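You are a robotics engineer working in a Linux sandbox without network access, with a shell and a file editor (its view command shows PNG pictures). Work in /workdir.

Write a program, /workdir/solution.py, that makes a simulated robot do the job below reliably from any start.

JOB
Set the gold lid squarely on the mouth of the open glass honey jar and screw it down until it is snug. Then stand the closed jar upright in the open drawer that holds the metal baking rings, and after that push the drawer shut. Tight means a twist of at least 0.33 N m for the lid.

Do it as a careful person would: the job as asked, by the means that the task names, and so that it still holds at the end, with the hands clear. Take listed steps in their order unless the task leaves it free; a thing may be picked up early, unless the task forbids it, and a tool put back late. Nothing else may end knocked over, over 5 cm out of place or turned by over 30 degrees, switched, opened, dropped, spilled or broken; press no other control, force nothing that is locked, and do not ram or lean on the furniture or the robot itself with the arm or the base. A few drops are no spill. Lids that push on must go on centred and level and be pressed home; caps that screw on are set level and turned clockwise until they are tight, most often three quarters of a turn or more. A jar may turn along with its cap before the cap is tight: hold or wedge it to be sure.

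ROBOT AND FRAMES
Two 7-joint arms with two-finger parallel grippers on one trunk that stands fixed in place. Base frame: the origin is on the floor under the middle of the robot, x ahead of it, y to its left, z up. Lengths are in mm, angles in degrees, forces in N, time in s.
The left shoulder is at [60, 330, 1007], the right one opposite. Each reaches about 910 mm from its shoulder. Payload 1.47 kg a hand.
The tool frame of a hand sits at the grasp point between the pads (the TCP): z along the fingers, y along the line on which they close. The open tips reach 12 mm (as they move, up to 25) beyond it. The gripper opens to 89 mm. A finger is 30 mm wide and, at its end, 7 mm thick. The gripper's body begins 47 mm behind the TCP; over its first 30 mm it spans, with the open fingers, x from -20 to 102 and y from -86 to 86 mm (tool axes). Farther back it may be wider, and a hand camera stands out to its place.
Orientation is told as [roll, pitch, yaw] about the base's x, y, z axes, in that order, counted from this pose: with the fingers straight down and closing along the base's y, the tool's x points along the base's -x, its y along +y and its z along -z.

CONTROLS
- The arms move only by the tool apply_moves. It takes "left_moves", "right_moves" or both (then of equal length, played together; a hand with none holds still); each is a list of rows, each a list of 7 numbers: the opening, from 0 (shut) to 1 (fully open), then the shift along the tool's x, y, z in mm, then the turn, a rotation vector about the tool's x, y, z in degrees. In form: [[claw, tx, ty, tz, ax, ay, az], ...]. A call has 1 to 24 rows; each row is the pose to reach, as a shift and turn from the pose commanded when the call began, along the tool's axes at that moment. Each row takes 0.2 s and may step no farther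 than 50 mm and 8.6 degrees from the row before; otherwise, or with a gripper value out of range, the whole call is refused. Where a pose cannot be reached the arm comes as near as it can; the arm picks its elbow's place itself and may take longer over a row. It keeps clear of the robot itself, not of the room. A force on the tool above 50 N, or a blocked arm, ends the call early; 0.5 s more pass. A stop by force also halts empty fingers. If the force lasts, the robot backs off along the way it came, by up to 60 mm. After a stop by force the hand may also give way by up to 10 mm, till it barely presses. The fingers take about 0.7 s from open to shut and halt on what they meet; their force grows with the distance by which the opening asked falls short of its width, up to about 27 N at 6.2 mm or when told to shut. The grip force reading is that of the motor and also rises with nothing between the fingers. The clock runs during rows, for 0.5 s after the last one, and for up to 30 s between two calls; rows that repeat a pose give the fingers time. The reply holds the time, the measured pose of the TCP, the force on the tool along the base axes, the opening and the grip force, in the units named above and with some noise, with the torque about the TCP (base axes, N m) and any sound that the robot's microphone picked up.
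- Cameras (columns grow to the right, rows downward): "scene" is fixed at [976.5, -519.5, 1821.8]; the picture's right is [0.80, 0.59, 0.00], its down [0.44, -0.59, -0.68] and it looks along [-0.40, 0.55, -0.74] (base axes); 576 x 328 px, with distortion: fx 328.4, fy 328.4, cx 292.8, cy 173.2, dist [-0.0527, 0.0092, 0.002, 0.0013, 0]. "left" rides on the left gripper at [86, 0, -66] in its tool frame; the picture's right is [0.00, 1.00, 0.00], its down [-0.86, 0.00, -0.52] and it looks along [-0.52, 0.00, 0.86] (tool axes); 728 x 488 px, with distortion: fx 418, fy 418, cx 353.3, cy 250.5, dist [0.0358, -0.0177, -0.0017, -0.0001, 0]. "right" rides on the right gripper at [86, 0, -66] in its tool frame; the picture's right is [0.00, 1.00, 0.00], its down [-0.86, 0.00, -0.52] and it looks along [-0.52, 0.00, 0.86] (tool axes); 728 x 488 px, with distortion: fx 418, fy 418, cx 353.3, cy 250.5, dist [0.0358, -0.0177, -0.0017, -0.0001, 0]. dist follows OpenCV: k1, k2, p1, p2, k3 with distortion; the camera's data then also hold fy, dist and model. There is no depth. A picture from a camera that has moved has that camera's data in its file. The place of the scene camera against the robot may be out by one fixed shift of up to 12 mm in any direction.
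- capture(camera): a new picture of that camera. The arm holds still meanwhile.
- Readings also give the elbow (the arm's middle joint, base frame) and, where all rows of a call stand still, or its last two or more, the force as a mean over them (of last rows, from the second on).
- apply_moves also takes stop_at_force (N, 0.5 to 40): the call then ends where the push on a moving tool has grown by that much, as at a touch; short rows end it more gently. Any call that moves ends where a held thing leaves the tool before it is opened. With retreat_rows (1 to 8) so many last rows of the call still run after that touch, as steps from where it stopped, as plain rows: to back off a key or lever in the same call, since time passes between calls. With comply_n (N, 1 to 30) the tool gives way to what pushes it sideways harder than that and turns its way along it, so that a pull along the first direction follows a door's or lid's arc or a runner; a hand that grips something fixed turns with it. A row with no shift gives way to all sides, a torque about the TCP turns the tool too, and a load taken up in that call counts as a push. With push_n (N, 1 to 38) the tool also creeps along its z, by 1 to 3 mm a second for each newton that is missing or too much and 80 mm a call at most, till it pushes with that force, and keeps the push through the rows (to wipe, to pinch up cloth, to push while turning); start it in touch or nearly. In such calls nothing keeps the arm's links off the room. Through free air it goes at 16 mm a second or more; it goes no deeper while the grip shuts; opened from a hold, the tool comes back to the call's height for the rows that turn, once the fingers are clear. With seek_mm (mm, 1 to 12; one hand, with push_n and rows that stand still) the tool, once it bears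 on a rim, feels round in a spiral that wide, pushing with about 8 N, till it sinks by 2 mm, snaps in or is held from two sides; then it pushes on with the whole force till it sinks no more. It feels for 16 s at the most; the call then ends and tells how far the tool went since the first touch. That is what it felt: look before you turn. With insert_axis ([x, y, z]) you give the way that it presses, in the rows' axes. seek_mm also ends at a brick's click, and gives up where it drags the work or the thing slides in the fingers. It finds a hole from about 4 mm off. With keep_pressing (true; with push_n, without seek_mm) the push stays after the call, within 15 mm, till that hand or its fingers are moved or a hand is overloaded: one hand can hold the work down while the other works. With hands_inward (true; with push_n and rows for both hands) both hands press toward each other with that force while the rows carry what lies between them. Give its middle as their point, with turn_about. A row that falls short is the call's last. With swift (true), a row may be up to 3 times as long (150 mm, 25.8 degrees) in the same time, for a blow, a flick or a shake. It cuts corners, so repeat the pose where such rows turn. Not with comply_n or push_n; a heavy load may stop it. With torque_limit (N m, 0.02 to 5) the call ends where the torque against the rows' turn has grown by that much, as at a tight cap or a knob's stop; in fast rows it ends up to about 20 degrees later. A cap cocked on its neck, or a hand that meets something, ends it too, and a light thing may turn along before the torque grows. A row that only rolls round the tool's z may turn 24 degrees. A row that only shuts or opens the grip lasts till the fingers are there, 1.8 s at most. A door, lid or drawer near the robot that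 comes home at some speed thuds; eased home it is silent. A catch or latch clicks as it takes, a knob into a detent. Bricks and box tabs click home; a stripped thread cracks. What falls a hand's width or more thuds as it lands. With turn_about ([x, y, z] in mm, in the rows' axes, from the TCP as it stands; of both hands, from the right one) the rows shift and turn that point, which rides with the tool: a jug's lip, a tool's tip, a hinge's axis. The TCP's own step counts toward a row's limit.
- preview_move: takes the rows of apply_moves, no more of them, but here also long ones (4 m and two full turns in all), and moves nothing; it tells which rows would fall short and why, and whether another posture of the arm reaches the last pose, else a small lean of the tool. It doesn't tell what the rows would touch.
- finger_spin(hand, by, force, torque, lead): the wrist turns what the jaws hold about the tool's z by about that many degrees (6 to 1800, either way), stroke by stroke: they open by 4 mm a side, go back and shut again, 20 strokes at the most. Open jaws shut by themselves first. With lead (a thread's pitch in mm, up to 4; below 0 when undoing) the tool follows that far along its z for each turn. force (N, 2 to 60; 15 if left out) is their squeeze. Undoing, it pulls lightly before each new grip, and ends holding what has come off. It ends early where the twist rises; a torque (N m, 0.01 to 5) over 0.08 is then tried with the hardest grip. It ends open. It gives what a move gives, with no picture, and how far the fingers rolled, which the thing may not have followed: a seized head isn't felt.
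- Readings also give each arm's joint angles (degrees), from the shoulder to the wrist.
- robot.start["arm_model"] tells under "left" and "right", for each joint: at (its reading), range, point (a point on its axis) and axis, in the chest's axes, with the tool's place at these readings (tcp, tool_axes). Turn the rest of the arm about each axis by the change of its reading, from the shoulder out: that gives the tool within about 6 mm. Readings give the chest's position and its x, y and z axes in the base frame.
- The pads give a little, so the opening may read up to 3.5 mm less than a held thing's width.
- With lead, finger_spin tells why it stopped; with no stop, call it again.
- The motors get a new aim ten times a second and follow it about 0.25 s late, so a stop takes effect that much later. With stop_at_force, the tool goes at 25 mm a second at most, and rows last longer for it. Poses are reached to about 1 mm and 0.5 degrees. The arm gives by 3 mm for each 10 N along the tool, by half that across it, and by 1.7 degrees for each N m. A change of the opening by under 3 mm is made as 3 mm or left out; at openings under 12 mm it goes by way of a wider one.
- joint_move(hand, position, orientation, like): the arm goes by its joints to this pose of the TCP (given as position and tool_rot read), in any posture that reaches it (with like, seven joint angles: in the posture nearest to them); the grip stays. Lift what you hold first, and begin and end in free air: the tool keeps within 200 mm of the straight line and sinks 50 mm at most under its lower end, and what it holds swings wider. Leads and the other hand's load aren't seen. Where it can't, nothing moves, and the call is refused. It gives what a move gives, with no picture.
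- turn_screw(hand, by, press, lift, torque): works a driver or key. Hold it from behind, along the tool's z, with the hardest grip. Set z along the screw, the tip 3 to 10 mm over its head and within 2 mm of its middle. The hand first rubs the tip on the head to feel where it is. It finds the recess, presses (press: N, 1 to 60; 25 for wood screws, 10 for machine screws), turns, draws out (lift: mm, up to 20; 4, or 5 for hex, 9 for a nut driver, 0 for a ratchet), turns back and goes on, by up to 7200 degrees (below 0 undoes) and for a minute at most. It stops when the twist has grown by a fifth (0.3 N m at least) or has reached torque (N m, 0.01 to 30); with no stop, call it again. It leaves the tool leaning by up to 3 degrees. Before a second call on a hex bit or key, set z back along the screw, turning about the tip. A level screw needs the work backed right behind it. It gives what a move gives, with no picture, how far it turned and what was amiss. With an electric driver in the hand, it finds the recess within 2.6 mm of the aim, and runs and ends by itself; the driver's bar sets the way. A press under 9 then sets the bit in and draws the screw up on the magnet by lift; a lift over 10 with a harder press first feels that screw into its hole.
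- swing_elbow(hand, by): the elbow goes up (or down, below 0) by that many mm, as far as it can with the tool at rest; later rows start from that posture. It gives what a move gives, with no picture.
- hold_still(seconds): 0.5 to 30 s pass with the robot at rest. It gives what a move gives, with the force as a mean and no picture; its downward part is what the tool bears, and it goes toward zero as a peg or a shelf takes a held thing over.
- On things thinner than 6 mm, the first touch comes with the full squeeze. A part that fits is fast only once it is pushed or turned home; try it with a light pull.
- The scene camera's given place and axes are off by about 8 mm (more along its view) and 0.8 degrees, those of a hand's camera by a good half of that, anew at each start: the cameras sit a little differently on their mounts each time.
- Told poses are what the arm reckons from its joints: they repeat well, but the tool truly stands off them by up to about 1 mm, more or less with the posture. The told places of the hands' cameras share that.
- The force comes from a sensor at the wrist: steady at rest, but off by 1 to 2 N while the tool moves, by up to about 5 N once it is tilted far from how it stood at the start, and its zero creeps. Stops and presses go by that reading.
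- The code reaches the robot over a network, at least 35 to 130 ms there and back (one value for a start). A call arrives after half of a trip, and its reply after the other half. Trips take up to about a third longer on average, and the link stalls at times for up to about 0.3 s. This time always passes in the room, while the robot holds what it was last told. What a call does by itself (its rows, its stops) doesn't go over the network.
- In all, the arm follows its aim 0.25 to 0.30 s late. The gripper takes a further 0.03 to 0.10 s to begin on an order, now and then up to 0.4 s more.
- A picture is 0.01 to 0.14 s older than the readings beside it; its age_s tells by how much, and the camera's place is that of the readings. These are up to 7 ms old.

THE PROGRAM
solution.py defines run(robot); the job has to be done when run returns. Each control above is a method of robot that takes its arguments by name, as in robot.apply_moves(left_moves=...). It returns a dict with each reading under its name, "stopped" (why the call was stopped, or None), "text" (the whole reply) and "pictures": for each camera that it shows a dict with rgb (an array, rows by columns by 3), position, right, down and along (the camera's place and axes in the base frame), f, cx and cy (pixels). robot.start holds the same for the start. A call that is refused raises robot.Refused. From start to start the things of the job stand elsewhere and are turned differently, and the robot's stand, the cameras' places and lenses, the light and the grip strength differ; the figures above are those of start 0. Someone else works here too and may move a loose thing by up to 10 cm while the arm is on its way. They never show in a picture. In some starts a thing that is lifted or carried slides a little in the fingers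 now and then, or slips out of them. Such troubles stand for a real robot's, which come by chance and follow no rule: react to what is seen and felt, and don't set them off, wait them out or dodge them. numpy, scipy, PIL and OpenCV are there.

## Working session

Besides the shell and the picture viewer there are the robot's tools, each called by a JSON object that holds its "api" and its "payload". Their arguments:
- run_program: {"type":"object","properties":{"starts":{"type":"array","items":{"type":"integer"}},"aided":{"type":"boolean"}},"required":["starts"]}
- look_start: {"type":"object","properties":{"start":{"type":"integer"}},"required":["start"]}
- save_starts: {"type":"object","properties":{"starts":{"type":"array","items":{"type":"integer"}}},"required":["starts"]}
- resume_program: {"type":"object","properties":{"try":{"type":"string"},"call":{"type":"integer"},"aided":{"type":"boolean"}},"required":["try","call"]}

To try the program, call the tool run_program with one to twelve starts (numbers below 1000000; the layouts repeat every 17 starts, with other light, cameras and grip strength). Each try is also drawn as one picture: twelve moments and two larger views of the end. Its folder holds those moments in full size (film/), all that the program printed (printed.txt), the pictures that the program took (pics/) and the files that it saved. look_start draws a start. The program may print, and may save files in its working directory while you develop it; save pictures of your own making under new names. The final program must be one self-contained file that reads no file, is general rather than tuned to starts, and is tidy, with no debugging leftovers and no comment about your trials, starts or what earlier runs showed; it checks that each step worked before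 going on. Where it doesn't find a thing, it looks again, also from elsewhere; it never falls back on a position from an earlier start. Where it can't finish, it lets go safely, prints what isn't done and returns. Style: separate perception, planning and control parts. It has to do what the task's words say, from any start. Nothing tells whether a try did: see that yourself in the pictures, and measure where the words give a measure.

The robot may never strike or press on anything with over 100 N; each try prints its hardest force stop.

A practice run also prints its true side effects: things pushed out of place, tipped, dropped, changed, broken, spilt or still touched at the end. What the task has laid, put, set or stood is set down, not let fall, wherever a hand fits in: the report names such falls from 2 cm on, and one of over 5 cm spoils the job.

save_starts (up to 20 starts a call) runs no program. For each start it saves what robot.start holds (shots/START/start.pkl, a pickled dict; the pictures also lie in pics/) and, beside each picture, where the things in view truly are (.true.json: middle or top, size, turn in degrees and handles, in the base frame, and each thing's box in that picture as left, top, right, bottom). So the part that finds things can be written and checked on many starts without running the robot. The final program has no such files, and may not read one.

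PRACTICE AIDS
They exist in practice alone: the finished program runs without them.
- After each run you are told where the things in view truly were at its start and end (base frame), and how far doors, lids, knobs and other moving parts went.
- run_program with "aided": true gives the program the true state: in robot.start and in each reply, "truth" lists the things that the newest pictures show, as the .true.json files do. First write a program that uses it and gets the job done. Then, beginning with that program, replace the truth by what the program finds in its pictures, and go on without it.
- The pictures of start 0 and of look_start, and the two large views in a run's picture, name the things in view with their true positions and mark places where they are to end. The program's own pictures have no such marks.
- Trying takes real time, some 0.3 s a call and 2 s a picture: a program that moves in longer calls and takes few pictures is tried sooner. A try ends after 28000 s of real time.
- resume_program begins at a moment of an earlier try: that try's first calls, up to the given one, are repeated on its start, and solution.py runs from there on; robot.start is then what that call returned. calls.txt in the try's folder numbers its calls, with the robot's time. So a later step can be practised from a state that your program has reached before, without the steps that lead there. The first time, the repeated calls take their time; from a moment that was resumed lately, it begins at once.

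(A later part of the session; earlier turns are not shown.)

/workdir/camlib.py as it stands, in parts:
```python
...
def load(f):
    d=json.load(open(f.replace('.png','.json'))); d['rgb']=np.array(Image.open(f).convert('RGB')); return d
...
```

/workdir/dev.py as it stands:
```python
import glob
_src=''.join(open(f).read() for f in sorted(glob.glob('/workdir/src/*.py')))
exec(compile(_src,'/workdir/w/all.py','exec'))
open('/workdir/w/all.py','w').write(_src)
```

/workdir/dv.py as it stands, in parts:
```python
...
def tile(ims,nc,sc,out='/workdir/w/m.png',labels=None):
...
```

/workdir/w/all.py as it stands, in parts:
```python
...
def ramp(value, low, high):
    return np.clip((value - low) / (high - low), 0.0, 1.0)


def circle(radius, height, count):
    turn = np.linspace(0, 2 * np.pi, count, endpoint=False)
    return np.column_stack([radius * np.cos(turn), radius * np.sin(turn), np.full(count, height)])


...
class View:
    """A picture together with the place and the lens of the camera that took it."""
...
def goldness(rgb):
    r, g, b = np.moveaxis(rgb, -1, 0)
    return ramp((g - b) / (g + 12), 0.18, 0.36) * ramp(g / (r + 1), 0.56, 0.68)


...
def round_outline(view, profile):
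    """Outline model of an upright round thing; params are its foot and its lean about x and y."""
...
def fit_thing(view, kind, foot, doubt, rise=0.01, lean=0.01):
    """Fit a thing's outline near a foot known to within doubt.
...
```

```bash
cd /workdir && ls runs/008_start13 runs/008_start13/pics | head -80; cut -c1-260 runs/008_start13/log.txt
```

```text
runs/008_start13:
calls.txt
film
film.png
log.txt
pics
printed.txt
solution.py
views.pkl

runs/008_start13/pics:
000_left.json
000_left.png
000_right.json
000_right.png
000_scene.json
000_scene.png
004_left.json
004_left.png
008_right.json
008_right.png
010_right.json
010_right.png
011_scene.json
011_scene.png
016_left.json
016_left.png
020_left.json
020_left.png
021_scene.json
021_scene.png
026_right.json
026_right.png
030_right.json
030_right.png
034_right.json
034_right.png
038_right.json
038_right.png
042_left.json
042_left.png
046_left.json
046_left.png
053_right.json
053_right.png
056_right.json
056_right.png
089_right.json
089_right.png
099_right.json
099_right.png
100_scene.json
100_scene.png
102_right.json
102_right.png
105_right.json
105_right.png
109_right.json
109_right.png
119_right.json
119_right.png
136_right.json
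136_right.png
1 t4.2 joint r p[388.7, -520.2, 1199.3] r[0.1, -0.2, 149.9] F[-0.1, -0.2, -0.5] T-0.01 g88.8 q[-30, -13, 0, 92, 0, 101, 0]  
2 t7.9 joint l p[308.1, 571.3, 1131.3] r[0.3, 50.1, -135.5] F[0.3, 0.6, 0.5] T-0.02 g88.8 q[-44, -64, 0, 159, 1, 35, 0]  
3 capture left [('honey jar', [600.0, 172.0, 958.0], 0, -52.0), ('lid', [537.0, 354.0, 917.0], 0, -135.0)]
4 t10.4 joint l p[389.1, 520.0, 1200.3] r[0.1, -0.1, -150.1] F[0.0, 0.2, 0.2] T0.0 g88.8 q[-32, -13, 2, 92, 0, 101, -1]  
5 t13.2 joint r p[601.0, 195.7, 1133.3] r[0.3, 60.0, -135.6] F[-0.2, 0.4, -0.2] T-0.05 g88.8 q[44, 22, 0, 92, -1, 6, 1]  
6 capture right [('honey jar', [600.0, 172.0, 958.0], 0, -52.0), ('lid', [537.0, 354.0, 917.0], 0, -135.0)]
7 t15.2 joint r p[443.3, 42.7, 1140.7] r[0.0, 30.4, -135.8] F[0.1, 0.4, 0.3] T-0.01 g88.8 q[42, -12, 2, 112, 0, 49, 0]  
8 capture right [('honey jar', [600.0, 172.0, 958.0], 0, -52.0), ('lid', [537.0, 354.0, 917.0], 0, -135.0)]
9 capture scene [('honey jar', [600.0, 172.0, 958.0], 0, -52.0), ('lid', [537.0, 354.0, 917.0], 0, -135.0)]
10 t18.9 joint r p[389.7, -519.3, 1200.0] r[0.0, 0.3, 150.0] F[0.1, 0.4, -0.2] T0.0 g88.8 q[-30, -14, 0, 92, 0, 101, 0]  
11 t22.4 joint l p[-274.0, 916.8, 1131.4] r[0.0, 50.2, -95.1] F[0.6, 0.8, 0.0] T0.05 g88.8 q[-125, 13, -2, 92, 48, 45, -68]  
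12 t24.2 apply l p[-282.9, 926.5, 1132.6] r[0.1, 49.7, -94.5] F[0.6, 0.7, -0.1] T0.06 g88.8 q[-125, 16, -3, 88, 47, 46, -66]  
13 capture left [('honey jar', [600.0, 172.0, 958.0], 0, -52.0)]
14 t29.4 joint l p[663.1, 152.5, 1134.9] r[-0.2, 39.9, -155.0] F[-0.1, 0.6, 0.6] T-0.04 g88.8 q[25, 10, 1, 90, -36, 58, 64]  
15 t31.4 apply l p[702.9, 139.6, 1134.7] r[0.0, 40.2, -154.8] F[-0.1, 0.7, 0.6] T-0.05 g88.8 q[24, 18, 1, 79, -36, 60, 62]  
16 capture left [('honey jar', [600.0, 172.0, 958.0], 0, -52.0), ('lid', [537.0, 354.0, 917.0], 0, -135.0)]
17 capture scene [('honey jar', [600.0, 172.0, 958.0], 0, -52.0), ('lid', [537.0, 354.0, 917.0], 0, -135.0)]
18 t34.2 joint l p[388.5, 520.0, 1200.1] r[0.2, 0.1, -150.2] F[-0.1, 0.0, 0.0] T0.0 g88.8 q[-31, -14, 0, 92, 0, 101, 0]  
19 t37.5 joint r p[435.9, 230.4, 1134.4] r[-0.1, 39.9, -134.9] F[-0.6, 0.5, -0.7] T-0.08 g88.8 q[56, 12, 2, 92, -14, 38, 21]  
20 t38.8 apply r p[461.9, 270.8, 1134.1] r[-0.1, 39.9, -134.9] F[-0.2, 0.3, 0.1] T-0.03 g88.8 q[56, 22, 2, 78, -14, 42, 20]  
21 capture right [('honey jar', [600.0, 172.0, 958.0], 0, -52.0), ('lid', [537.0, 354.0, 917.0], 0, -135.0)]
22 t43.3 joint r p[526.9, 104.2, 1130.1] r[0.7, 76.8, -136.5] F[0.3, 0.3, 0.2] T-0.02 g88.8 q[42, 5, 1, 129, 1, -31, -1]  
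23 t45.1 apply r p[527.8, 104.6, 976.0] r[-1.1, 77.1, -138.2] F[0.2, 0.4, 0.0] T-0.04 g88.8 q[41, 27, 2, 131, 0, -55, -1]  
24 capture right [('honey jar', [600.0, 172.0, 958.0], 0, -52.0), ('lid', [537.0, 354.0, 917.0], 0, -135.0)]
25 t46.4 apply r p[529.0, 104.6, 976.5] r[-1.0, 77.1, -138.2] F[0.4, 0.2, 0.2] T0.0 g88.8 q[41, 27, 2, 131, 0, -55, -1]  
26 t51.2 apply r p[599.4, 171.9, 954.6] r[0.7, 76.9, -136.5] F[0.1, 0.5, 0.3] T-0.05 g88.8 q[42, 42, 2, 107, 1, -46, -2] {'stop_at_force': 7.0} 
27 capture right [('honey jar', [600.0, 172.0, 958.0], 0, -52.0), ('lid', [537.0, 354.0, 917.0], 0, -135.0)]
## reach jar [1.3 1.4 0. ] [-1.2 -1.5  0. ] 0.36
28 t52.4 apply r p[599.8, 169.2, 953.9] r[0.7, 76.8, -136.5] F[0.1, 0.6, 0.2] T-0.07 g88.8 q[41, 42, 2, 107, 0, -46, -2]  
29 t54.2 apply r p[599.3, 169.7, 954.0] r[0.7, 76.9, -136.4] F[0.2, 0.6, 0.6] T0.01 g68.8 q[41, 42, 2, 107, 0, -46, -2]  
30 t55.3 hold_ l p[388.9, 520.0, 1200.1] r[0.1, 0.1, -150.2] F[-0.1, 0.1, 0.0] T0.01 g88.8 q[-31, -14, 0, 92, 0, 101, 0] r p[599.2, 169.8, 954.1] r[0.7, 76.9, -136.4] F[-0.3, 0.1, 0.7] T-0.06 g68.8 q[41, 42, 2, 107, 0, -46, -2] {'seconds': 0.5} 
31 capture right [('honey jar', [601.0, 171.0, 958.0], 0, -53.0), ('lid', [537.0, 354.0, 917.0], 0, -135.0)]
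## mouth [600.48 170.79 911.56] 0.56
32 t57.7 joint l p[538.6, 356.6, 1129.9] r[0.1, -0.1, -177.0] F[-0.1, 0.3, 0.0] T0.01 g88.8 q[-17, 2, 14, 88, 0, 90, 0]  
33 t59.9 apply l p[538.2, 354.6, 1033.2] r[0.1, -0.1, -177.0] F[0.0, 0.2, 0.1] T0.01 g88.8 q[-17, 0, 14, 106, 0, 74, 0]  
34 capture left [('honey jar', [601.0, 171.0, 958.0], 0, -53.0), ('lid', [537.0, 354.0, 917.0], 0, -135.0)]
35 t61.1 apply l p[538.4, 352.9, 1032.7] r[-0.2, 0.1, -176.9] F[-0.1, 0.2, 0.1] T0.01 g88.8 q[-16, 0, 14, 106, 0, 74, 0]  
36 t65.9 apply l p[537.4, 353.4, 933.4] r[-0.2, 0.1, -176.9] F[0.1, 0.2, 0.1] T0.01 g88.8 q[-16, 4, 13, 119, -1, 58, 1] {'stop_at_force': 7.0} 
37 capture left [('honey jar', [601.0, 171.0, 958.0], 0, -53.0), ('lid', [537.0, 354.0, 917.0], 0, -135.0)]
## reach lid [-0.8 -2.4 -0. ] [-0.2 -0.   0. ] 0.77
38 t67.1 apply l p[537.2, 353.9, 932.7] r[0.3, 0.1, -176.8] F[-0.1, 0.2, 0.1] T0.01 g88.8 q[-16, 4, 13, 119, -1, 58, 1]  
39 t68.8 apply l p[537.3, 353.8, 932.9] r[0.3, 0.1, -176.9] F[0.1, 0.1, 0.1] T0.01 g59.2 q[-16, 4, 13, 119, -1, 58, 1]  
40 t70.9 apply l p[537.2, 353.0, 1033.0] r[-0.2, -0.3, -176.9] F[0.2, 0.1, 0.0] T0.01 g59.2 q[-16, 0, 13, 106, 0, 74, 0]  
41 t73.1 apply l p[526.1, 251.0, 1039.0] r[0.4, -0.2, -137.0] F[0.2, 0.1, 0.1] T0.01 g59.2 q[-10, -2, 19, 107, 1, 74, 52]  
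42 t75.3 apply l p[600.7, 171.1, 1037.5] r[0.0, 0.1, -137.1] F[0.1, 0.2, 0.1] T0.01 g59.2 q[-2, 18, 22, 84, -7, 80, 64]  
43 capture right [('honey jar', [601.0, 171.0, 958.0], 0, -53.0), ('lid', [601.0, 171.0, 1022.0], 0, -95.0)]
## lid [-0.3   0.32 -0.09] [-1.8  1.8] 0.45
44 t79.0 apply l p[600.6, 171.3, 1021.7] r[0.2, 0.1, -137.1] F[0.0, 0.5, 1.0] T0.02 g59.2 q[-2, 18, 22, 86, -7, 77, 64] {'stop_at_force': 3.0} ["stopped in row 15 (left hand): the force on the tool changed by as much as was asked; the commanded pose now lies o
## seat 0.89 [0.  0.5 1. ]
45 capture right [('honey jar', [601.0, 171.0, 958.0], 0, -53.0), ('lid', [601.0, 171.0, 1006.0], 0, -95.0)]
## lid [0.07 0.04 2.38] [-3.5  4.6] 0.33
46 t82.2 apply l p[600.6, 171.1, 1021.3] r[0.1, 0.4, -171.9] F[-0.2, 0.4, 2.8] T0.07 g59.2 q[-5, 18, 26, 87, -8, 76, 30] {'push_n': 4, 'torque_limit': 0.12} 
## turn 35 0.05 False [ 600.6  171.1 1021.3] [-0.2  0.4  2.8]
47 t83.7 apply l p[600.6, 171.0, 1021.2] r[0.0, 0.4, -171.9] F[0.0, 0.2, 0.0] T0.01 g71.2 q[-5, 18, 26, 87, -8, 76, 30]  
48 t86.9 apply l p[600.5, 171.5, 1019.0] r[-0.1, 0.1, -102.3] F[0.1, 0.2, 0.0] T0.01 g71.2 q[3, 18, 16, 86, -5, 77, 97]  
49 t88.7 apply l p[600.7, 171.5, 1019.0] r[-0.1, 0.1, -102.4] F[0.1, 0.3, 0.4] T-0.03 g58.4 q[3, 18, 16, 86, -5, 77, 97]  
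50 t94.1 apply l p[601.0, 170.7, 1018.1] r[-0.2, 0.1, -171.9] F[-0.5, 0.6, 3.3] T0.06 g58.4 q[-3, 18, 23, 86, -8, 76, 29] {'push_n': 4, 'torque_limit': 0.12} 
## turn 104 0.05 False [ 601.   170.7 1018.1] [-0.5  0.6  3.3]
51 t95.2 apply l p[601.1, 171.0, 1015.8] r[0.0, -0.1, -171.9] F[0.0, 0.2, 0.2] T0.01 g71.6 q[-3, 18, 23, 87, -7, 76, 29]  
52 t98.4 apply l p[600.0, 172.2, 1020.5] r[0.1, -0.2, -102.2] F[0.2, 0.1, 0.1] T0.0 g71.6 q[4, 17, 14, 87, -4, 76, 97]  
53 t100.0 apply l p[600.4, 172.1, 1020.9] r[0.2, -0.2, -102.2] F[0.4, 0.1, 0.0] T0.03 g59.2 q[4, 17, 14, 87, -4, 76, 97]  
54 t103.8 apply l p[600.8, 171.3, 1020.3] r[0.4, 0.3, -172.5] F[1.3, -1.0, 4.4] T0.06 g59.2 q[-1, 18, 21, 87, -6, 76, 28] {'push_n': 4, 'torque_limit': 0.12} 
## turn 175 0.06 False [ 600.8  171.3 1020.3] [ 1.3 -1.   4.4]
55 t105.3 apply l p[600.9, 171.2, 1020.3] r[0.3, 0.2, -172.4] F[0.0, -0.1, 0.0] T0.0 g71.2 q[-1, 18, 21, 87, -6, 76, 28]  
56 t108.5 apply l p[600.0, 172.3, 1017.9] r[-0.5, 0.1, -102.0] F[0.1, 0.1, -0.1] T0.01 g71.2 q[6, 18, 12, 86, -4, 77, 97]  
57 t110.1 apply l p[600.2, 172.3, 1018.3] r[-0.2, 0.1, -102.0] F[2.9, -0.2, 1.0] T0.02 g59.6 q[6, 18, 12, 87, -4, 76, 97]  
58 t114.9 apply l p[601.0, 171.2, 1017.7] r[0.0, -0.1, -171.9] F[2.9, -1.1, 4.0] T0.12 g59.6 q[0, 18, 19, 86, -6, 76, 28] {'push_n': 4, 'torque_limit': 0.12} 
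## turn 245 0.11 False [ 601.   171.2 1017.7] [ 2.9 -1.1  4. ]
59 t116.3 apply l p[601.0, 171.1, 1017.6] r[0.0, -0.1, -171.8] F[0.2, -0.1, 0.0] T0.01 g71.6 q[0, 18, 19, 86, -6, 76, 28]  
60 t119.6 apply l p[599.6, 172.1, 1016.0] r[-0.3, 0.2, -102.3] F[0.3, -0.1, 0.2] T0.02 g71.6 q[8, 17, 11, 87, -3, 76, 96]  
61 t121.2 apply l p[599.8, 172.8, 1017.0] r[0.0, 0.2, -102.3] F[3.2, -0.1, 0.2] T0.01 g58.9 q[8, 17, 11, 87, -3, 76, 96]  
62 t122.1 apply l p[599.9, 172.5, 1016.9] r[0.0, 0.2, -104.8] F[1.1, 0.0, 0.5] T-0.16 g58.9 q[7, 17, 11, 87, -4, 76, 94] {'push_n': 4, 'torque_limit': 0.12} ['stopped in row 2 (left hand): the torque grew by the amount asked; the commanded pose is now the meas
## turn 247 -0.18 True [ 599.9  172.5 1016.9] [1.1 0.  0.5]
63 t123.2 apply l p[599.9, 172.4, 1016.9] r[-0.1, 0.2, -107.2] F[0.2, -0.4, 0.1] T0.21 g58.9 q[7, 17, 11, 87, -4, 76, 91]  
## turn 249 0.19 True [ 599.9  172.4 1016.9] [ 0.2 -0.4  0.1]
64 t124.2 apply l p[600.0, 172.4, 1016.9] r[-0.1, 0.2, -109.8] F[0.2, -0.4, 0.0] T0.27 g58.9 q[7, 17, 11, 87, -4, 76, 89]  
## turn 252 0.25 True [ 600.   172.4 1016.9] [ 0.2 -0.4  0. ]
65 t125.2 apply l p[600.0, 172.4, 1016.8] r[-0.1, 0.2, -113.1] F[0.3, -0.4, -0.1] T0.35 g58.9 q[7, 17, 12, 87, -4, 76, 86]  
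## turn 255 0.33 True [ 600.   172.4 1016.8] [ 0.3 -0.4 -0.1]
66 t126.3 apply l p[600.0, 172.4, 1016.8] r[-0.1, 0.2, -115.9] F[0.2, -0.5, -0.2] T0.42 g58.9 q[6, 17, 12, 87, -4, 76, 83]  
## turn 258 0.4 True [ 600.   172.4 1016.8] [ 0.2 -0.5 -0.2]
67 t127.3 apply l p[600.1, 172.3, 1016.7] r[-0.1, 0.2, -118.9] F[0.5, -0.3, 0.0] T0.48 g58.9 q[6, 17, 12, 87, -4, 76, 80]  
## turn 261 0.46 True [ 600.1  172.3 1016.7] [ 0.5 -0.3  0. ]
68 t128.3 apply l p[600.1, 172.3, 1016.7] r[-0.1, 0.2, -121.6] F[0.6, -0.2, -0.2] T0.54 g58.9 q[6, 17, 12, 87, -4, 76, 77]  
## turn 264 0.52 True [ 600.1  172.3 1016.7] [ 0.6 -0.2 -0.2]
69 t129.6 apply l p[600.1, 172.1, 1016.7] r[-0.1, 0.2, -122.6] F[0.2, 0.2, 0.0] T0.01 g88.8 q[6, 17, 12, 87, -4, 76, 76]  
70 t130.8 apply l p[599.7, 172.3, 1061.5] r[-0.1, 0.2, -122.6] F[0.2, 0.1, -0.1] T0.02 g88.8 q[6, 18, 12, 79, -4, 84, 76]  
71 capture right [('honey jar', [600.0, 171.0, 958.0], 0, -54.0), ('lid', [600.0, 171.0, 1003.0], 0, 3.0)]
## lid [ 1.5   2.32 -5.64] [ 4.2 -1.5] 0.55
72 t132.0 apply r p[598.1, 169.9, 954.1] r[0.3, 77.0, -136.9] F[0.3, -0.1, 0.2] T0.04 g88.4 q[41, 42, 2, 107, 1, -46, -2]  
73 t133.9 apply r p[525.9, 103.5, 976.1] r[0.2, 77.0, -136.9] F[0.2, -0.5, -0.1] T0.06 g88.4 q[41, 27, 3, 131, 1, -55, -2]  
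74 t135.7 apply r p[526.4, 103.8, 1130.4] r[0.3, 77.0, -136.8] F[0.3, -0.4, -0.1] T0.06 g88.4 q[40, 5, 4, 129, 1, -31, -1]  
75 t139.3 joint r p[388.6, -520.0, 1200.7] r[-0.1, 0.2, 150.0] F[0.1, -0.3, -0.8] T0.0 g88.4 q[-30, -14, 0, 92, 0, 101, 0]  
## The lid is on, with a twist of 0.52 N m.
76 t140.9 apply l p[521.6, 195.6, 1130.0] r[-0.1, 0.2, -122.5] F[0.1, 0.1, -0.2] T0.01 g88.8 q[5, 2, 12, 88, -1, 90, 74]  
77 t143.4 joint l p[389.0, 520.3, 1200.3] r[0.0, 0.1, -149.9] F[0.1, 0.0, -0.1] T0.02 g88.8 q[-30, -14, 0, 92, 0, 101, 0]  
78 t146.2 joint r p[519.3, -14.8, 1140.2] r[0.0, 30.0, -134.8] F[0.3, 0.1, -0.1] T0.01 g88.4 q[31, -6, 1, 107, 8, 50, -17]  
79 capture right [('honey jar', [600.0, 171.0, 958.0], 0, -54.0), ('lid', [600.0, 171.0, 1003.0], 0, 3.0)]
80 capture scene [('honey jar', [600.0, 171.0, 958.0], 0, -54.0), ('lid', [600.0, 171.0, 1003.0], 0, 3.0)]
81 t148.0 joint r p[527.0, 91.6, 1134.8] r[0.1, 39.8, -134.7] F[-0.3, 0.1, -0.1] T-0.03 g88.4 q[35, 2, 7, 104, 4, 34, -6]  
82 capture right [('honey jar', [600.0, 171.0, 958.0], 0, -54.0), ('lid', [600.0, 171.0, 1003.0], 0, 3.0)]
83 t149.9 joint r p[540.7, 117.3, 1130.8] r[-0.2, 35.0, -137.1] F[-0.3, 0.0, 0.0] T0.0 g88.4 q[43, 10, 0, 92, 0, 43, 0]  
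84 t151.9 apply r p[554.7, 130.8, 1094.4] r[0.3, 34.9, -136.8] F[-0.2, 0.3, -0.1] T-0.02 g88.4 q[43, 14, 0, 93, 0, 38, 0]  
85 capture right [('honey jar', [600.0, 171.0, 958.0], 0, -54.0), ('lid', [600.0, 171.0, 1003.0], 0, 3.0)]
86 t153.1 apply r p[555.1, 130.5, 1095.4] r[-0.2, 35.2, -137.1] F[0.0, -0.1, 0.0] T0.0 g88.4 q[42, 14, 0, 93, 0, 38, 0]  
87 t158.0 apply r p[597.3, 168.5, 1012.5] r[0.3, 34.8, -136.8] F[0.0, -0.2, -0.3] T0.01 g88.4 q[42, 28, 1, 86, -1, 31, 0] {'stop_at_force': 7.0} 
88 capture right [('honey jar', [600.0, 171.0, 958.0], 0, -54.0), ('lid', [600.0, 171.0, 1003.0], 0, 3.0)]
## reach closed jar [ 0.8 -0.4  0. ] [-0.5 -0.7  0. ] 0.61
89 t159.2 apply r p[597.2, 169.0, 1012.7] r[-0.2, 35.2, -137.1] F[0.1, -0.3, -0.2] T0.02 g88.4 q[42, 28, 1, 86, 0, 31, 0]  
90 t160.9 apply r p[597.1, 168.9, 1012.9] r[-0.2, 35.2, -137.3] F[0.0, -0.1, -0.1] T0.03 g59.2 q[42, 28, 1, 86, 0, 31, 0]  
91 t162.2 apply r p[596.5, 169.0, 1035.4] r[-0.2, 35.1, -137.3] F[0.2, 0.0, -4.5] T0.01 g59.2 q[42, 27, 1, 84, 0, 34, 0]  
92 t165.0 apply r p[539.5, 8.6, 1035.1] r[0.0, 34.9, -144.5] F[0.0, 0.0, -4.4] T0.0 g59.2 q[37, -1, -2, 121, 0, 25, 0]  
93 t173.5 apply r p[538.1, 8.0, 848.0] r[0.0, 34.8, -144.5] F[0.2, 0.0, -4.4] T0.0 g59.2 q[35, 19, 0, 131, 2, -5, -2] {'stop_at_force': 7.0} 
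94 t175.8 apply r p[538.6, 8.2, 841.8] r[0.0, 34.9, -145.1] F[-0.1, -0.1, -2.6] T-0.03 g59.2 q[36, 20, -1, 131, 2, -6, -1] {'stop_at_force': 3.5} ["stopped in row 9 (right hand): the force on the tool changed by as much as was asked; the commanded pose now lie
95 t177.1 apply r p[538.6, 8.3, 841.9] r[0.0, 34.9, -145.0] F[0.3, 0.1, -0.5] T0.0 g88.8 q[36, 20, -1, 131, 2, -6, -1]  
96 t178.9 apply r p[491.4, -24.9, 923.6] r[0.1, 35.1, -145.0] F[0.2, 0.1, -0.2] T-0.01 g88.8 q[40, -1, -4, 142, -2, 4, 2]  
97 capture right [('honey jar', [542.0, 10.0, 787.0], 0, -62.0), ('lid', [542.0, 10.0, 832.0], 0, -5.0)]
## The jar stands in the drawer.
98 t181.2 apply r p[491.4, -24.6, 1130.1] r[0.1, 35.1, -145.0] F[0.0, 0.4, 0.0] T-0.04 g88.8 q[38, -15, -3, 120, -2, 40, 2]  
99 t183.8 joint r p[489.5, -291.9, 1130.2] r[-0.3, 60.1, -135.1] F[0.5, 0.2, -0.2] T0.01 g88.8 q[-11, -33, -3, 141, 64, 54, -90]  
100 t186.3 apply r p[490.8, -291.9, 876.8] r[0.4, 59.8, -134.9] F[-0.1, 0.1, -0.2] T-0.03 g88.8 q[-4, -5, -8, 153, 100, 47, -143]  
101 t188.1 apply r p[490.8, -291.7, 876.9] r[0.4, 59.8, -134.8] F[0.1, 0.1, 0.0] T-0.01 g0.0 q[-4, -5, -8, 153, 100, 47, -143]  
102 t192.9 apply r p[550.9, -230.6, 827.9] r[-0.3, 60.1, -134.9] F[0.1, -0.2, -0.1] T0.01 g0.0 q[2, 13, -2, 140, 117, 45, -152] {'stop_at_force': 7.0} 
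103 t196.3 apply r p[568.4, -213.9, 827.6] r[-0.3, 60.1, -134.9] F[0.0, -0.4, -0.1] T0.02 g0.0 q[3, 15, -1, 137, 119, 43, -152] {'stop_at_force': 3.0} ["stopped in row 14 (right hand): the force on the tool changed by as much as was asked; the commanded pose n
## touch -1.3 -0.28329465471445964
104 t204.8 apply r p[702.4, -78.8, 826.8] r[0.4, 59.8, -134.7] F[0.0, 0.3, -0.1] T-0.04 g0.0 q[15, 37, 4, 101, 122, 26, -142] {'stop_at_force': 38.0} ['heard: thud']
## push -12.0 0.21247099103584474
105 t208.7 apply r p[709.4, -72.4, 827.9] r[0.4, 59.9, -134.7] F[-1.3, -0.6, 0.8] T-0.01 g0.0 q[16, 38, 3, 99, 122, 25, -141] {'stop_at_force': 20.0} ["stopped in row 17 (right hand): the force on the tool changed by as much as was asked; the commanded pose no
## home -2.5 -1.342709634623465
106 t210.1 apply r p[681.6, -100.5, 827.4] r[-0.3, 60.2, -135.4] F[0.3, 0.6, -0.3] T-0.04 g0.0 q[14, 33, 3, 108, 124, 30, -144]  
107 t211.6 apply r p[681.6, -100.2, 827.4] r[-0.3, 60.2, -135.3] F[0.5, 0.5, -0.2] T0.0 g88.8 q[14, 33, 3, 108, 124, 30, -144]  
108 t213.2 apply r p[619.9, -161.6, 877.5] r[-0.3, 60.2, -135.3] F[0.3, 0.2, 0.0] T0.0 g88.8 q[9, 16, 1, 126, 118, 34, -141]  
109 t215.7 apply r p[619.5, -160.2, 1130.2] r[0.4, 60.0, -134.8] F[0.4, 0.1, -0.3] T0.02 g88.8 q[8, -8, 2, 120, 69, 31, -84]  
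110 t217.8 joint r p[562.2, -6.2, 1140.7] r[0.1, 30.1, -134.9] F[0.1, -0.2, -0.2] T0.03 g88.8 q[15, 2, 16, 98, 8, 51, -18]  
111 capture right [('honey jar', [686.0, 154.0, 787.0], 0, -62.0), ('lid', [686.0, 154.0, 832.0], 0, -5.0)]
## The drawer is shut.
112 t220.5 joint r p[390.7, -519.2, 1199.7] r[0.0, 0.2, 150.0] F[0.1, 0.1, -0.4] T-0.01 g88.8 q[-31, -14, 1, 92, 0, 101, 0]  
```

```bash
cd /workdir && cat t_e.py t_p.py dv.py camlib.py; ls; ls shots | head -50
```

```text
from dev import *
from dv import *
import json,time
np.set_printoptions(suppress=True,linewidth=200,precision=2)
def truth(s):
    th={}
    for c in ('scene','left','right'):
        for t in json.load(open(f'shots/{s}/pics/000_{c}.true.json'))['things']: th.setdefault(t['name'],t)
    return th
DD={0:(842,-84),1:(585,-505),2:(771,57),3:(842,-14),5:(913,-84)}
for k in(4,9,15,16):DD[k]=DD[0]
for k in(6,7,8,10,11,12,13,14):DD[k]=(771,-14)
def truecounter(s):
    s%=17; h=0 if s==1 else 45
    return Counter(h,direction(h)@[*DD[s],0]-50)
def start(s): return pickle.load(open(f'shots/{s}/start.pkl','rb'))
def calibrated(s):
    X=D(s); M={}
    try: return X,pickle.load(open(f'w/mount{s}.pkl','rb'))
    except FileNotFoundError: pass
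    for side in SIDES:
        (m,sup),x=max(((fit_mount(x['pic'],x['gap']),x) for x in X if x['side']==side),key=lambda a:a[0][1]); M[side]=(m,worktop_tint(x['pic'])); print(s,side,sup,M[side][1])
    pickle.dump(M,open(f'w/mount{s}.pkl','wb')); return X,M
def cview(x,M):
    p,A=camera_pose(M[x['side']][0]); return View(x['pic'],x['p']+x['R']@p,x['R']@A,M[x['side']][1])
if __name__=='__main__':
  for s in range(17):
    st=start(s); V=[View(st['pictures'][c]) for c in('scene','left','right')]; T=truecounter(s); out=[]
    for vs in (V,V[:1],V[1:2],V[2:]):
        t=time.time(); c=find_counter(vs)
        out.append('None' if c is None else f'{c.heading-T.heading:.1f} {c.local(T.world([0,T.local(np.array([*DD[s],0]))[1]+250,0]))[0]:.0f}')
    print(s,out,round(time.time()-t,2))
  for s in S:
    X,M=calibrated(s); T=truecounter(s); out=[]
    for x in X:
        if x['tag']=='drawer':
            c=find_counter([cview(x,M)])
            out.append('None' if c is None else f'{c.heading-T.heading:.2f} {c.local(T.world([0,T.local(np.array([*DD[s],0]))[1]+175,0]))[0]:.1f}')
    print(s,out)
from t_e import *
import sys
def lidpos(s):
    T=truecounter(s); return at_height(np.array([*DD[s%17],0])+T.axes@[94,425,0],910)
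def world(s):
    st=start(s); C=truecounter(s); arms={k:Arm(st,k) for k in SIDES}; u0=C.local(np.array([*DD[s],0]))[1]
    pl=C.grid(np.arange(-130,-50,10),u0+np.arange(150,210,10),739).reshape(-1,3); L=C.local(pl)
    rm=np.minimum(np.minimum(L[:,0]+174,253-(L[:,1]-u0)),L[:,1]-u0-112)
    dr=Drawer(u0,-188,pl,rm); return arms,C,dr,np.array([*truth(s)['honey jar']['centre'][:2],910.]),lidpos(s)
def P(p): return None if p is None else f'{p.position.round()} h{p.heading:.0f} t{p.tilt:.0f}'
def CC(c): return None if c is None else f'{c.side} {P(c.pick)} -> {P(c.place)} c{c.cost:.1f}'
if __name__=='__main__':
  for s in map(int,sys.argv[1:]) if sys.argv[1:] else range(17):
    arms,C,dr,jar,lid=world(s); room=Room(C).with_drawer(dr); t=time.time()
    cp=plan_capping(arms,room,jar,lid,dr); t1=time.time()-t
    print('==',s,'jar',jar,'lid',lid.round(),round(t1,1))
    if cp is None: print('NONE'); continue
    print('  spot',cp.foot.round(),'n',C.local(cp.foot)[0].round(),cp.holder,'holds',round(cp.heading),'fetch',CC(cp.fetch))
    print('  stow',CC(plan_stowing(arms,room,cp.foot,dr)))
    q,_=arms[cp.holder].solve(hold_pose(cp.foot[None],np.array([cp.heading]))); c,r=arms[cp.holder].balls(q)
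    p,_,cost=plan_pinch(arms[cp.capper],room.with_thing(OPEN_JAR,cp.foot).with_balls(c[0],r),LID,lid,0)
    sd,pp=plan_push(arms,Room(C),dr)
    print('  lid',P(p),round(cost,1),'push',sd,P(pp))
import pickle,glob,numpy as np,cv2
from PIL import Image
def D(s): return pickle.load(open(f'/workdir/runs/007_start{s}/data.pkl','rb'))
S=[1,4,7,9,10,12,14,15]
def tile(ims,nc,sc,out='/workdir/w/m.png',labels=None):
    ims=[cv2.resize(np.ascontiguousarray(i),None,fx=sc,fy=sc,interpolation=cv2.INTER_AREA if sc<1 else cv2.INTER_CUBIC) for i in ims]
    h=max(i.shape[0] for i in ims);w=max(i.shape[1] for i in ims)
    W=np.zeros((h*((len(ims)+nc-1)//nc),w*nc,3),np.uint8)
    for k,i in enumerate(ims):
        if i.ndim==2: i=np.dstack([i]*3)
        if labels: cv2.putText(i,str(labels[k]),(3,12),0,0.42,(0,255,0))
        W[h*(k//nc):h*(k//nc)+i.shape[0],w*(k%nc):w*(k%nc)+i.shape[1]]=i
    Image.fromarray(W).save(out)
import numpy as np, cv2, json, pickle
from PIL import Image
def load(f):
    d=json.load(open(f.replace('.png','.json'))); d['rgb']=np.array(Image.open(f).convert('RGB')); return d
def KM(p): return np.array([[p['f'],0,p['cx']],[0,p['fy'],p['cy']],[0,0,1.]])
def AX(p): return np.array([p['right'],p['down'],p['along']],float).T
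def ray(p,uv):
    x=cv2.undistortPoints(np.array(uv,float).reshape(-1,1,2),KM(p),np.array(p['dist'],float)).reshape(-1,2)
    d=np.c_[x,np.ones(len(x))]@AX(p).T
    return d/np.linalg.norm(d,axis=1,keepdims=True)
def onz(p,uv,z):
    d=ray(p,uv); c=np.array(p['position']); return c+d*((z-c[2])/d[:,2])[:,None]
def proj(p,X):
    Y=(np.array(X,float).reshape(-1,3)-np.array(p['position']))@AX(p)
    return cv2.projectPoints(Y,np.zeros(3),np.zeros(3),KM(p),np.array(p['dist'],float))[0].reshape(-1,2)
def tri(obs):
    A=np.zeros((3,3));b=np.zeros(3)
    for p,uv in obs:
        d=ray(p,uv)[0];M=np.eye(3)-np.outer(d,d);A+=M;b+=M@np.array(p['position'])
    return np.linalg.solve(A,b)
__pycache__
camlib.py
dev.py
devrun.py
dv.py
kin.py
lib0.py
lib1.py
mont.py
ortho.py
pics
runs
shots
solution.py
src
start0
summ.py
t_ba.py
t_ba2.py
t_c.py
t_d.py
t_d2.py
t_d3.py
t_e.py
t_f.py
t_f2.py
t_j.py
t_p.py
t_s.py
t_v.py
w
0
1
10
11
12
13
14
15
16
2
3
4
5
6
7
8
9
```

```bash
cd /workdir && cat > t_l.py <<'E'
from t_e import *
from camlib import load
import glob,re
def runviews(run):
    V=pickle.load(open(f'{run}/views.pkl','rb')); caps=[int(l.split()[0]) for l in open(f'{run}/log.txt') if re.match(r'\d+ capture',l)]
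    files=sorted(f for f in glob.glob(f'{run}/pics/*.png') if not f.split('/')[-1].startswith('000'))
    m=dict(zip(caps,files)); out={}
    for v in V:
        pic=load(m[v['n']]); v['pic']=pic; v['file']=m[v['n']]; v['view']=View(pic,v['position'],v['axes'],v['tint']); out[v['n']]=v
    return out
def draw(v,profile,params,sc=3,box=None,col=(0,255,0)):
    px,_=round_outline(v['view'],profile)(np.array(params,float)); P=px(np.array(params,float))
    if box is None:
        c=P.mean(0).astype(int); box=(max(c[0]-160,0),max(c[1]-80,0),320,160)
    x,y,w,h=box; im=cv2.resize(v['pic']['rgb'][y:y+h,x:x+w],None,fx=sc,fy=sc,interpolation=cv2.INTER_CUBIC)
    for p in P: cv2.circle(im,tuple(((p-[x,y]+.5)*sc-.5).round().astype(int).tolist()),1,col,-1)
    return im
if __name__=='__main__':
    V=runviews('runs/008_start13')
    tile([V[n]['pic']['rgb'] for n in (31,43,45,71)],2,1.0,labels=[31,43,45,71])
E
python3 t_l.py
```

```text
(no output)
```

View /workdir/w/m.png

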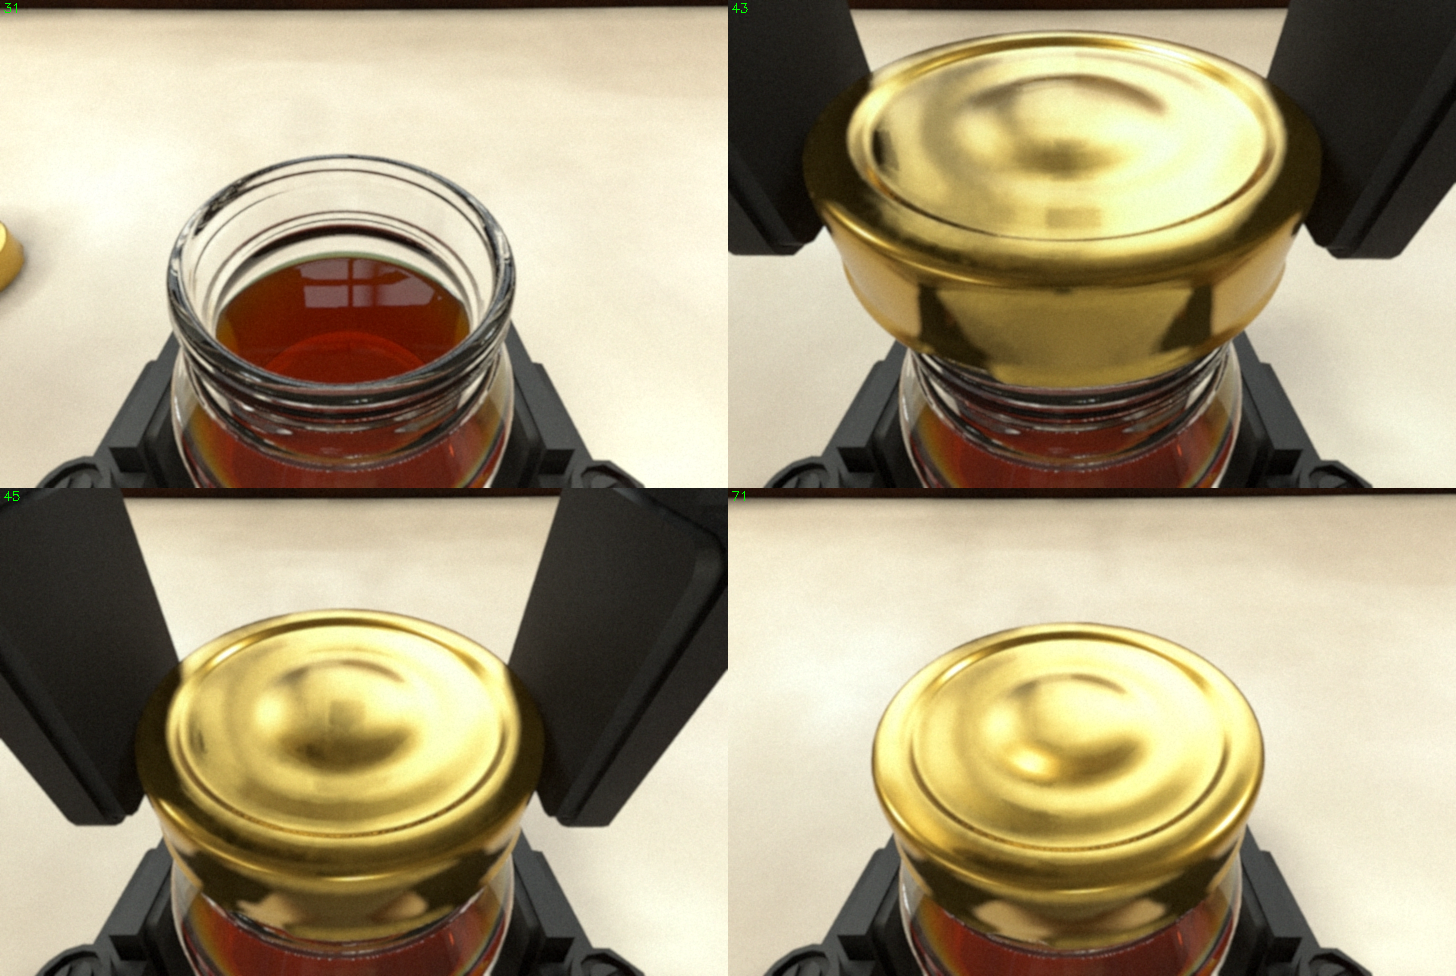

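```bash
cd /workdir && cat > t_l2.py <<'E'
from t_l import *
V=runviews('runs/008_start13'); ims=[]
foot=np.array([600.48,170.79,911.56])
for n,z in ((43,104),(45,88.5),(71,85.5)):
    v=V[n]; f,l,s=fit_thing(v['view'],LID,foot+UP*z,6,rise=3,lean=4); print(n,f-foot,l,s)
    ims.append(draw(v,LID_PROFILE,[*(foot+UP*z),0,0],sc=1.3,box=(60,10,600,478)))
    ims.append(draw(v,LID_PROFILE,[*f,*l],sc=1.3,box=(60,10,600,478),col=(0,0,255)))
tile(ims[::2]+ims[1::2],3,0.75)
E
python3 t_l2.py
```

```text
43 [ -0.25   0.32 103.89] [-1.75  1.75] 0.4112903225806452
45 [ 0.08  0.04 88.39] [-3.48  4.63] 0.3467741935483871
71 [ 1.52  2.29 80.39] [ 4.16 -1.39] 0.5403225806451613
```

View /workdir/w/m.png

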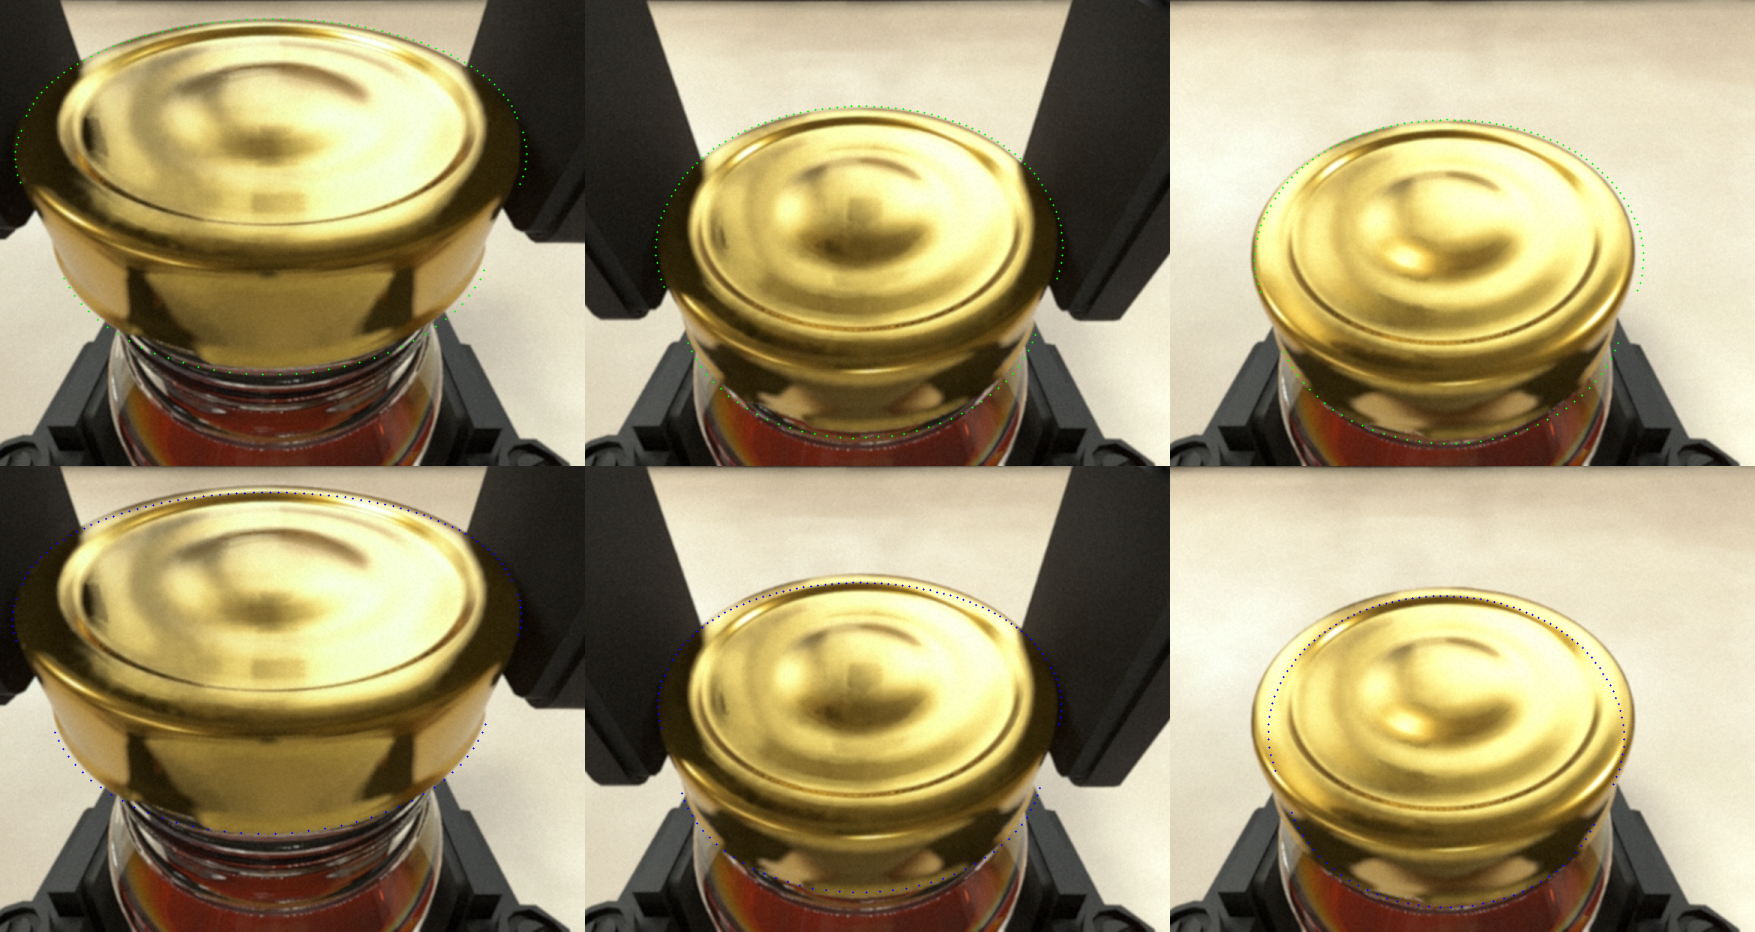

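```bash
cd /workdir && cat > t_l3.py <<'E'
from t_l import *
V=runviews('runs/008_start13'); ims=[]
v=V[71]; print(v['tint'])
rgb=v['pic']['rgb']; W=v['view']
for x,y0,y1 in ((345,128,150),(200,170,200)):
    print(x); 
    for y in range(y0,y1,2): c=W.rgb[y,x]; print(y,rgb[y,x],round(float((c[1]-c[2])/(c[1]+12)),2),end=' | ')
    print()
for n in (43,45,71):
    c=V[n]['view'].rgb; y=(c[...,1]-c[...,2])/(c[...,1]+12)
    ims.append((ramp(y,0,0.3)*255).astype(np.uint8))
for n in (43,45,71):
    c=V[n]['view'].rgb; ims.append((goldness(c)*255).astype(np.uint8))
tile(ims,3,0.7)
E
python3 t_l3.py
```

```text
[1.   0.93 0.78]
345
128 [244 237 210] -0.05 | 130 [239 230 206] -0.05 | 132 [243 230 201] -0.03 | 134 [217 196 151] 0.09 | 136 [233 215 149] 0.17 | 138 [255 255 183] 0.15 | 140 [255 255 184] 0.15 | 142 [222 214 139] 0.22 | 144 [131 108  45] 0.43 | 146 [103  76  24] 0.55 | 148 [101  75  21] 0.56 | 
200
170 [247 240 216] -0.06 | 172 [243 235 211] -0.06 | 174 [237 229 200] -0.02 | 176 [221 209 162] 0.07 | 178 [241 233 168] 0.14 | 180 [255 255 186] 0.13 | 182 [255 255 190] 0.12 | 184 [255 255 190] 0.12 | 186 [255 255 181] 0.15 | 188 [255 255 175] 0.18 | 190 [254 252 165] 0.21 | 192 [254 245 155] 0.25 | 194 [247 231 135] 0.29 | 196 [225 201 107] 0.35 | 198 [209 178  85] 0.4 | 
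```

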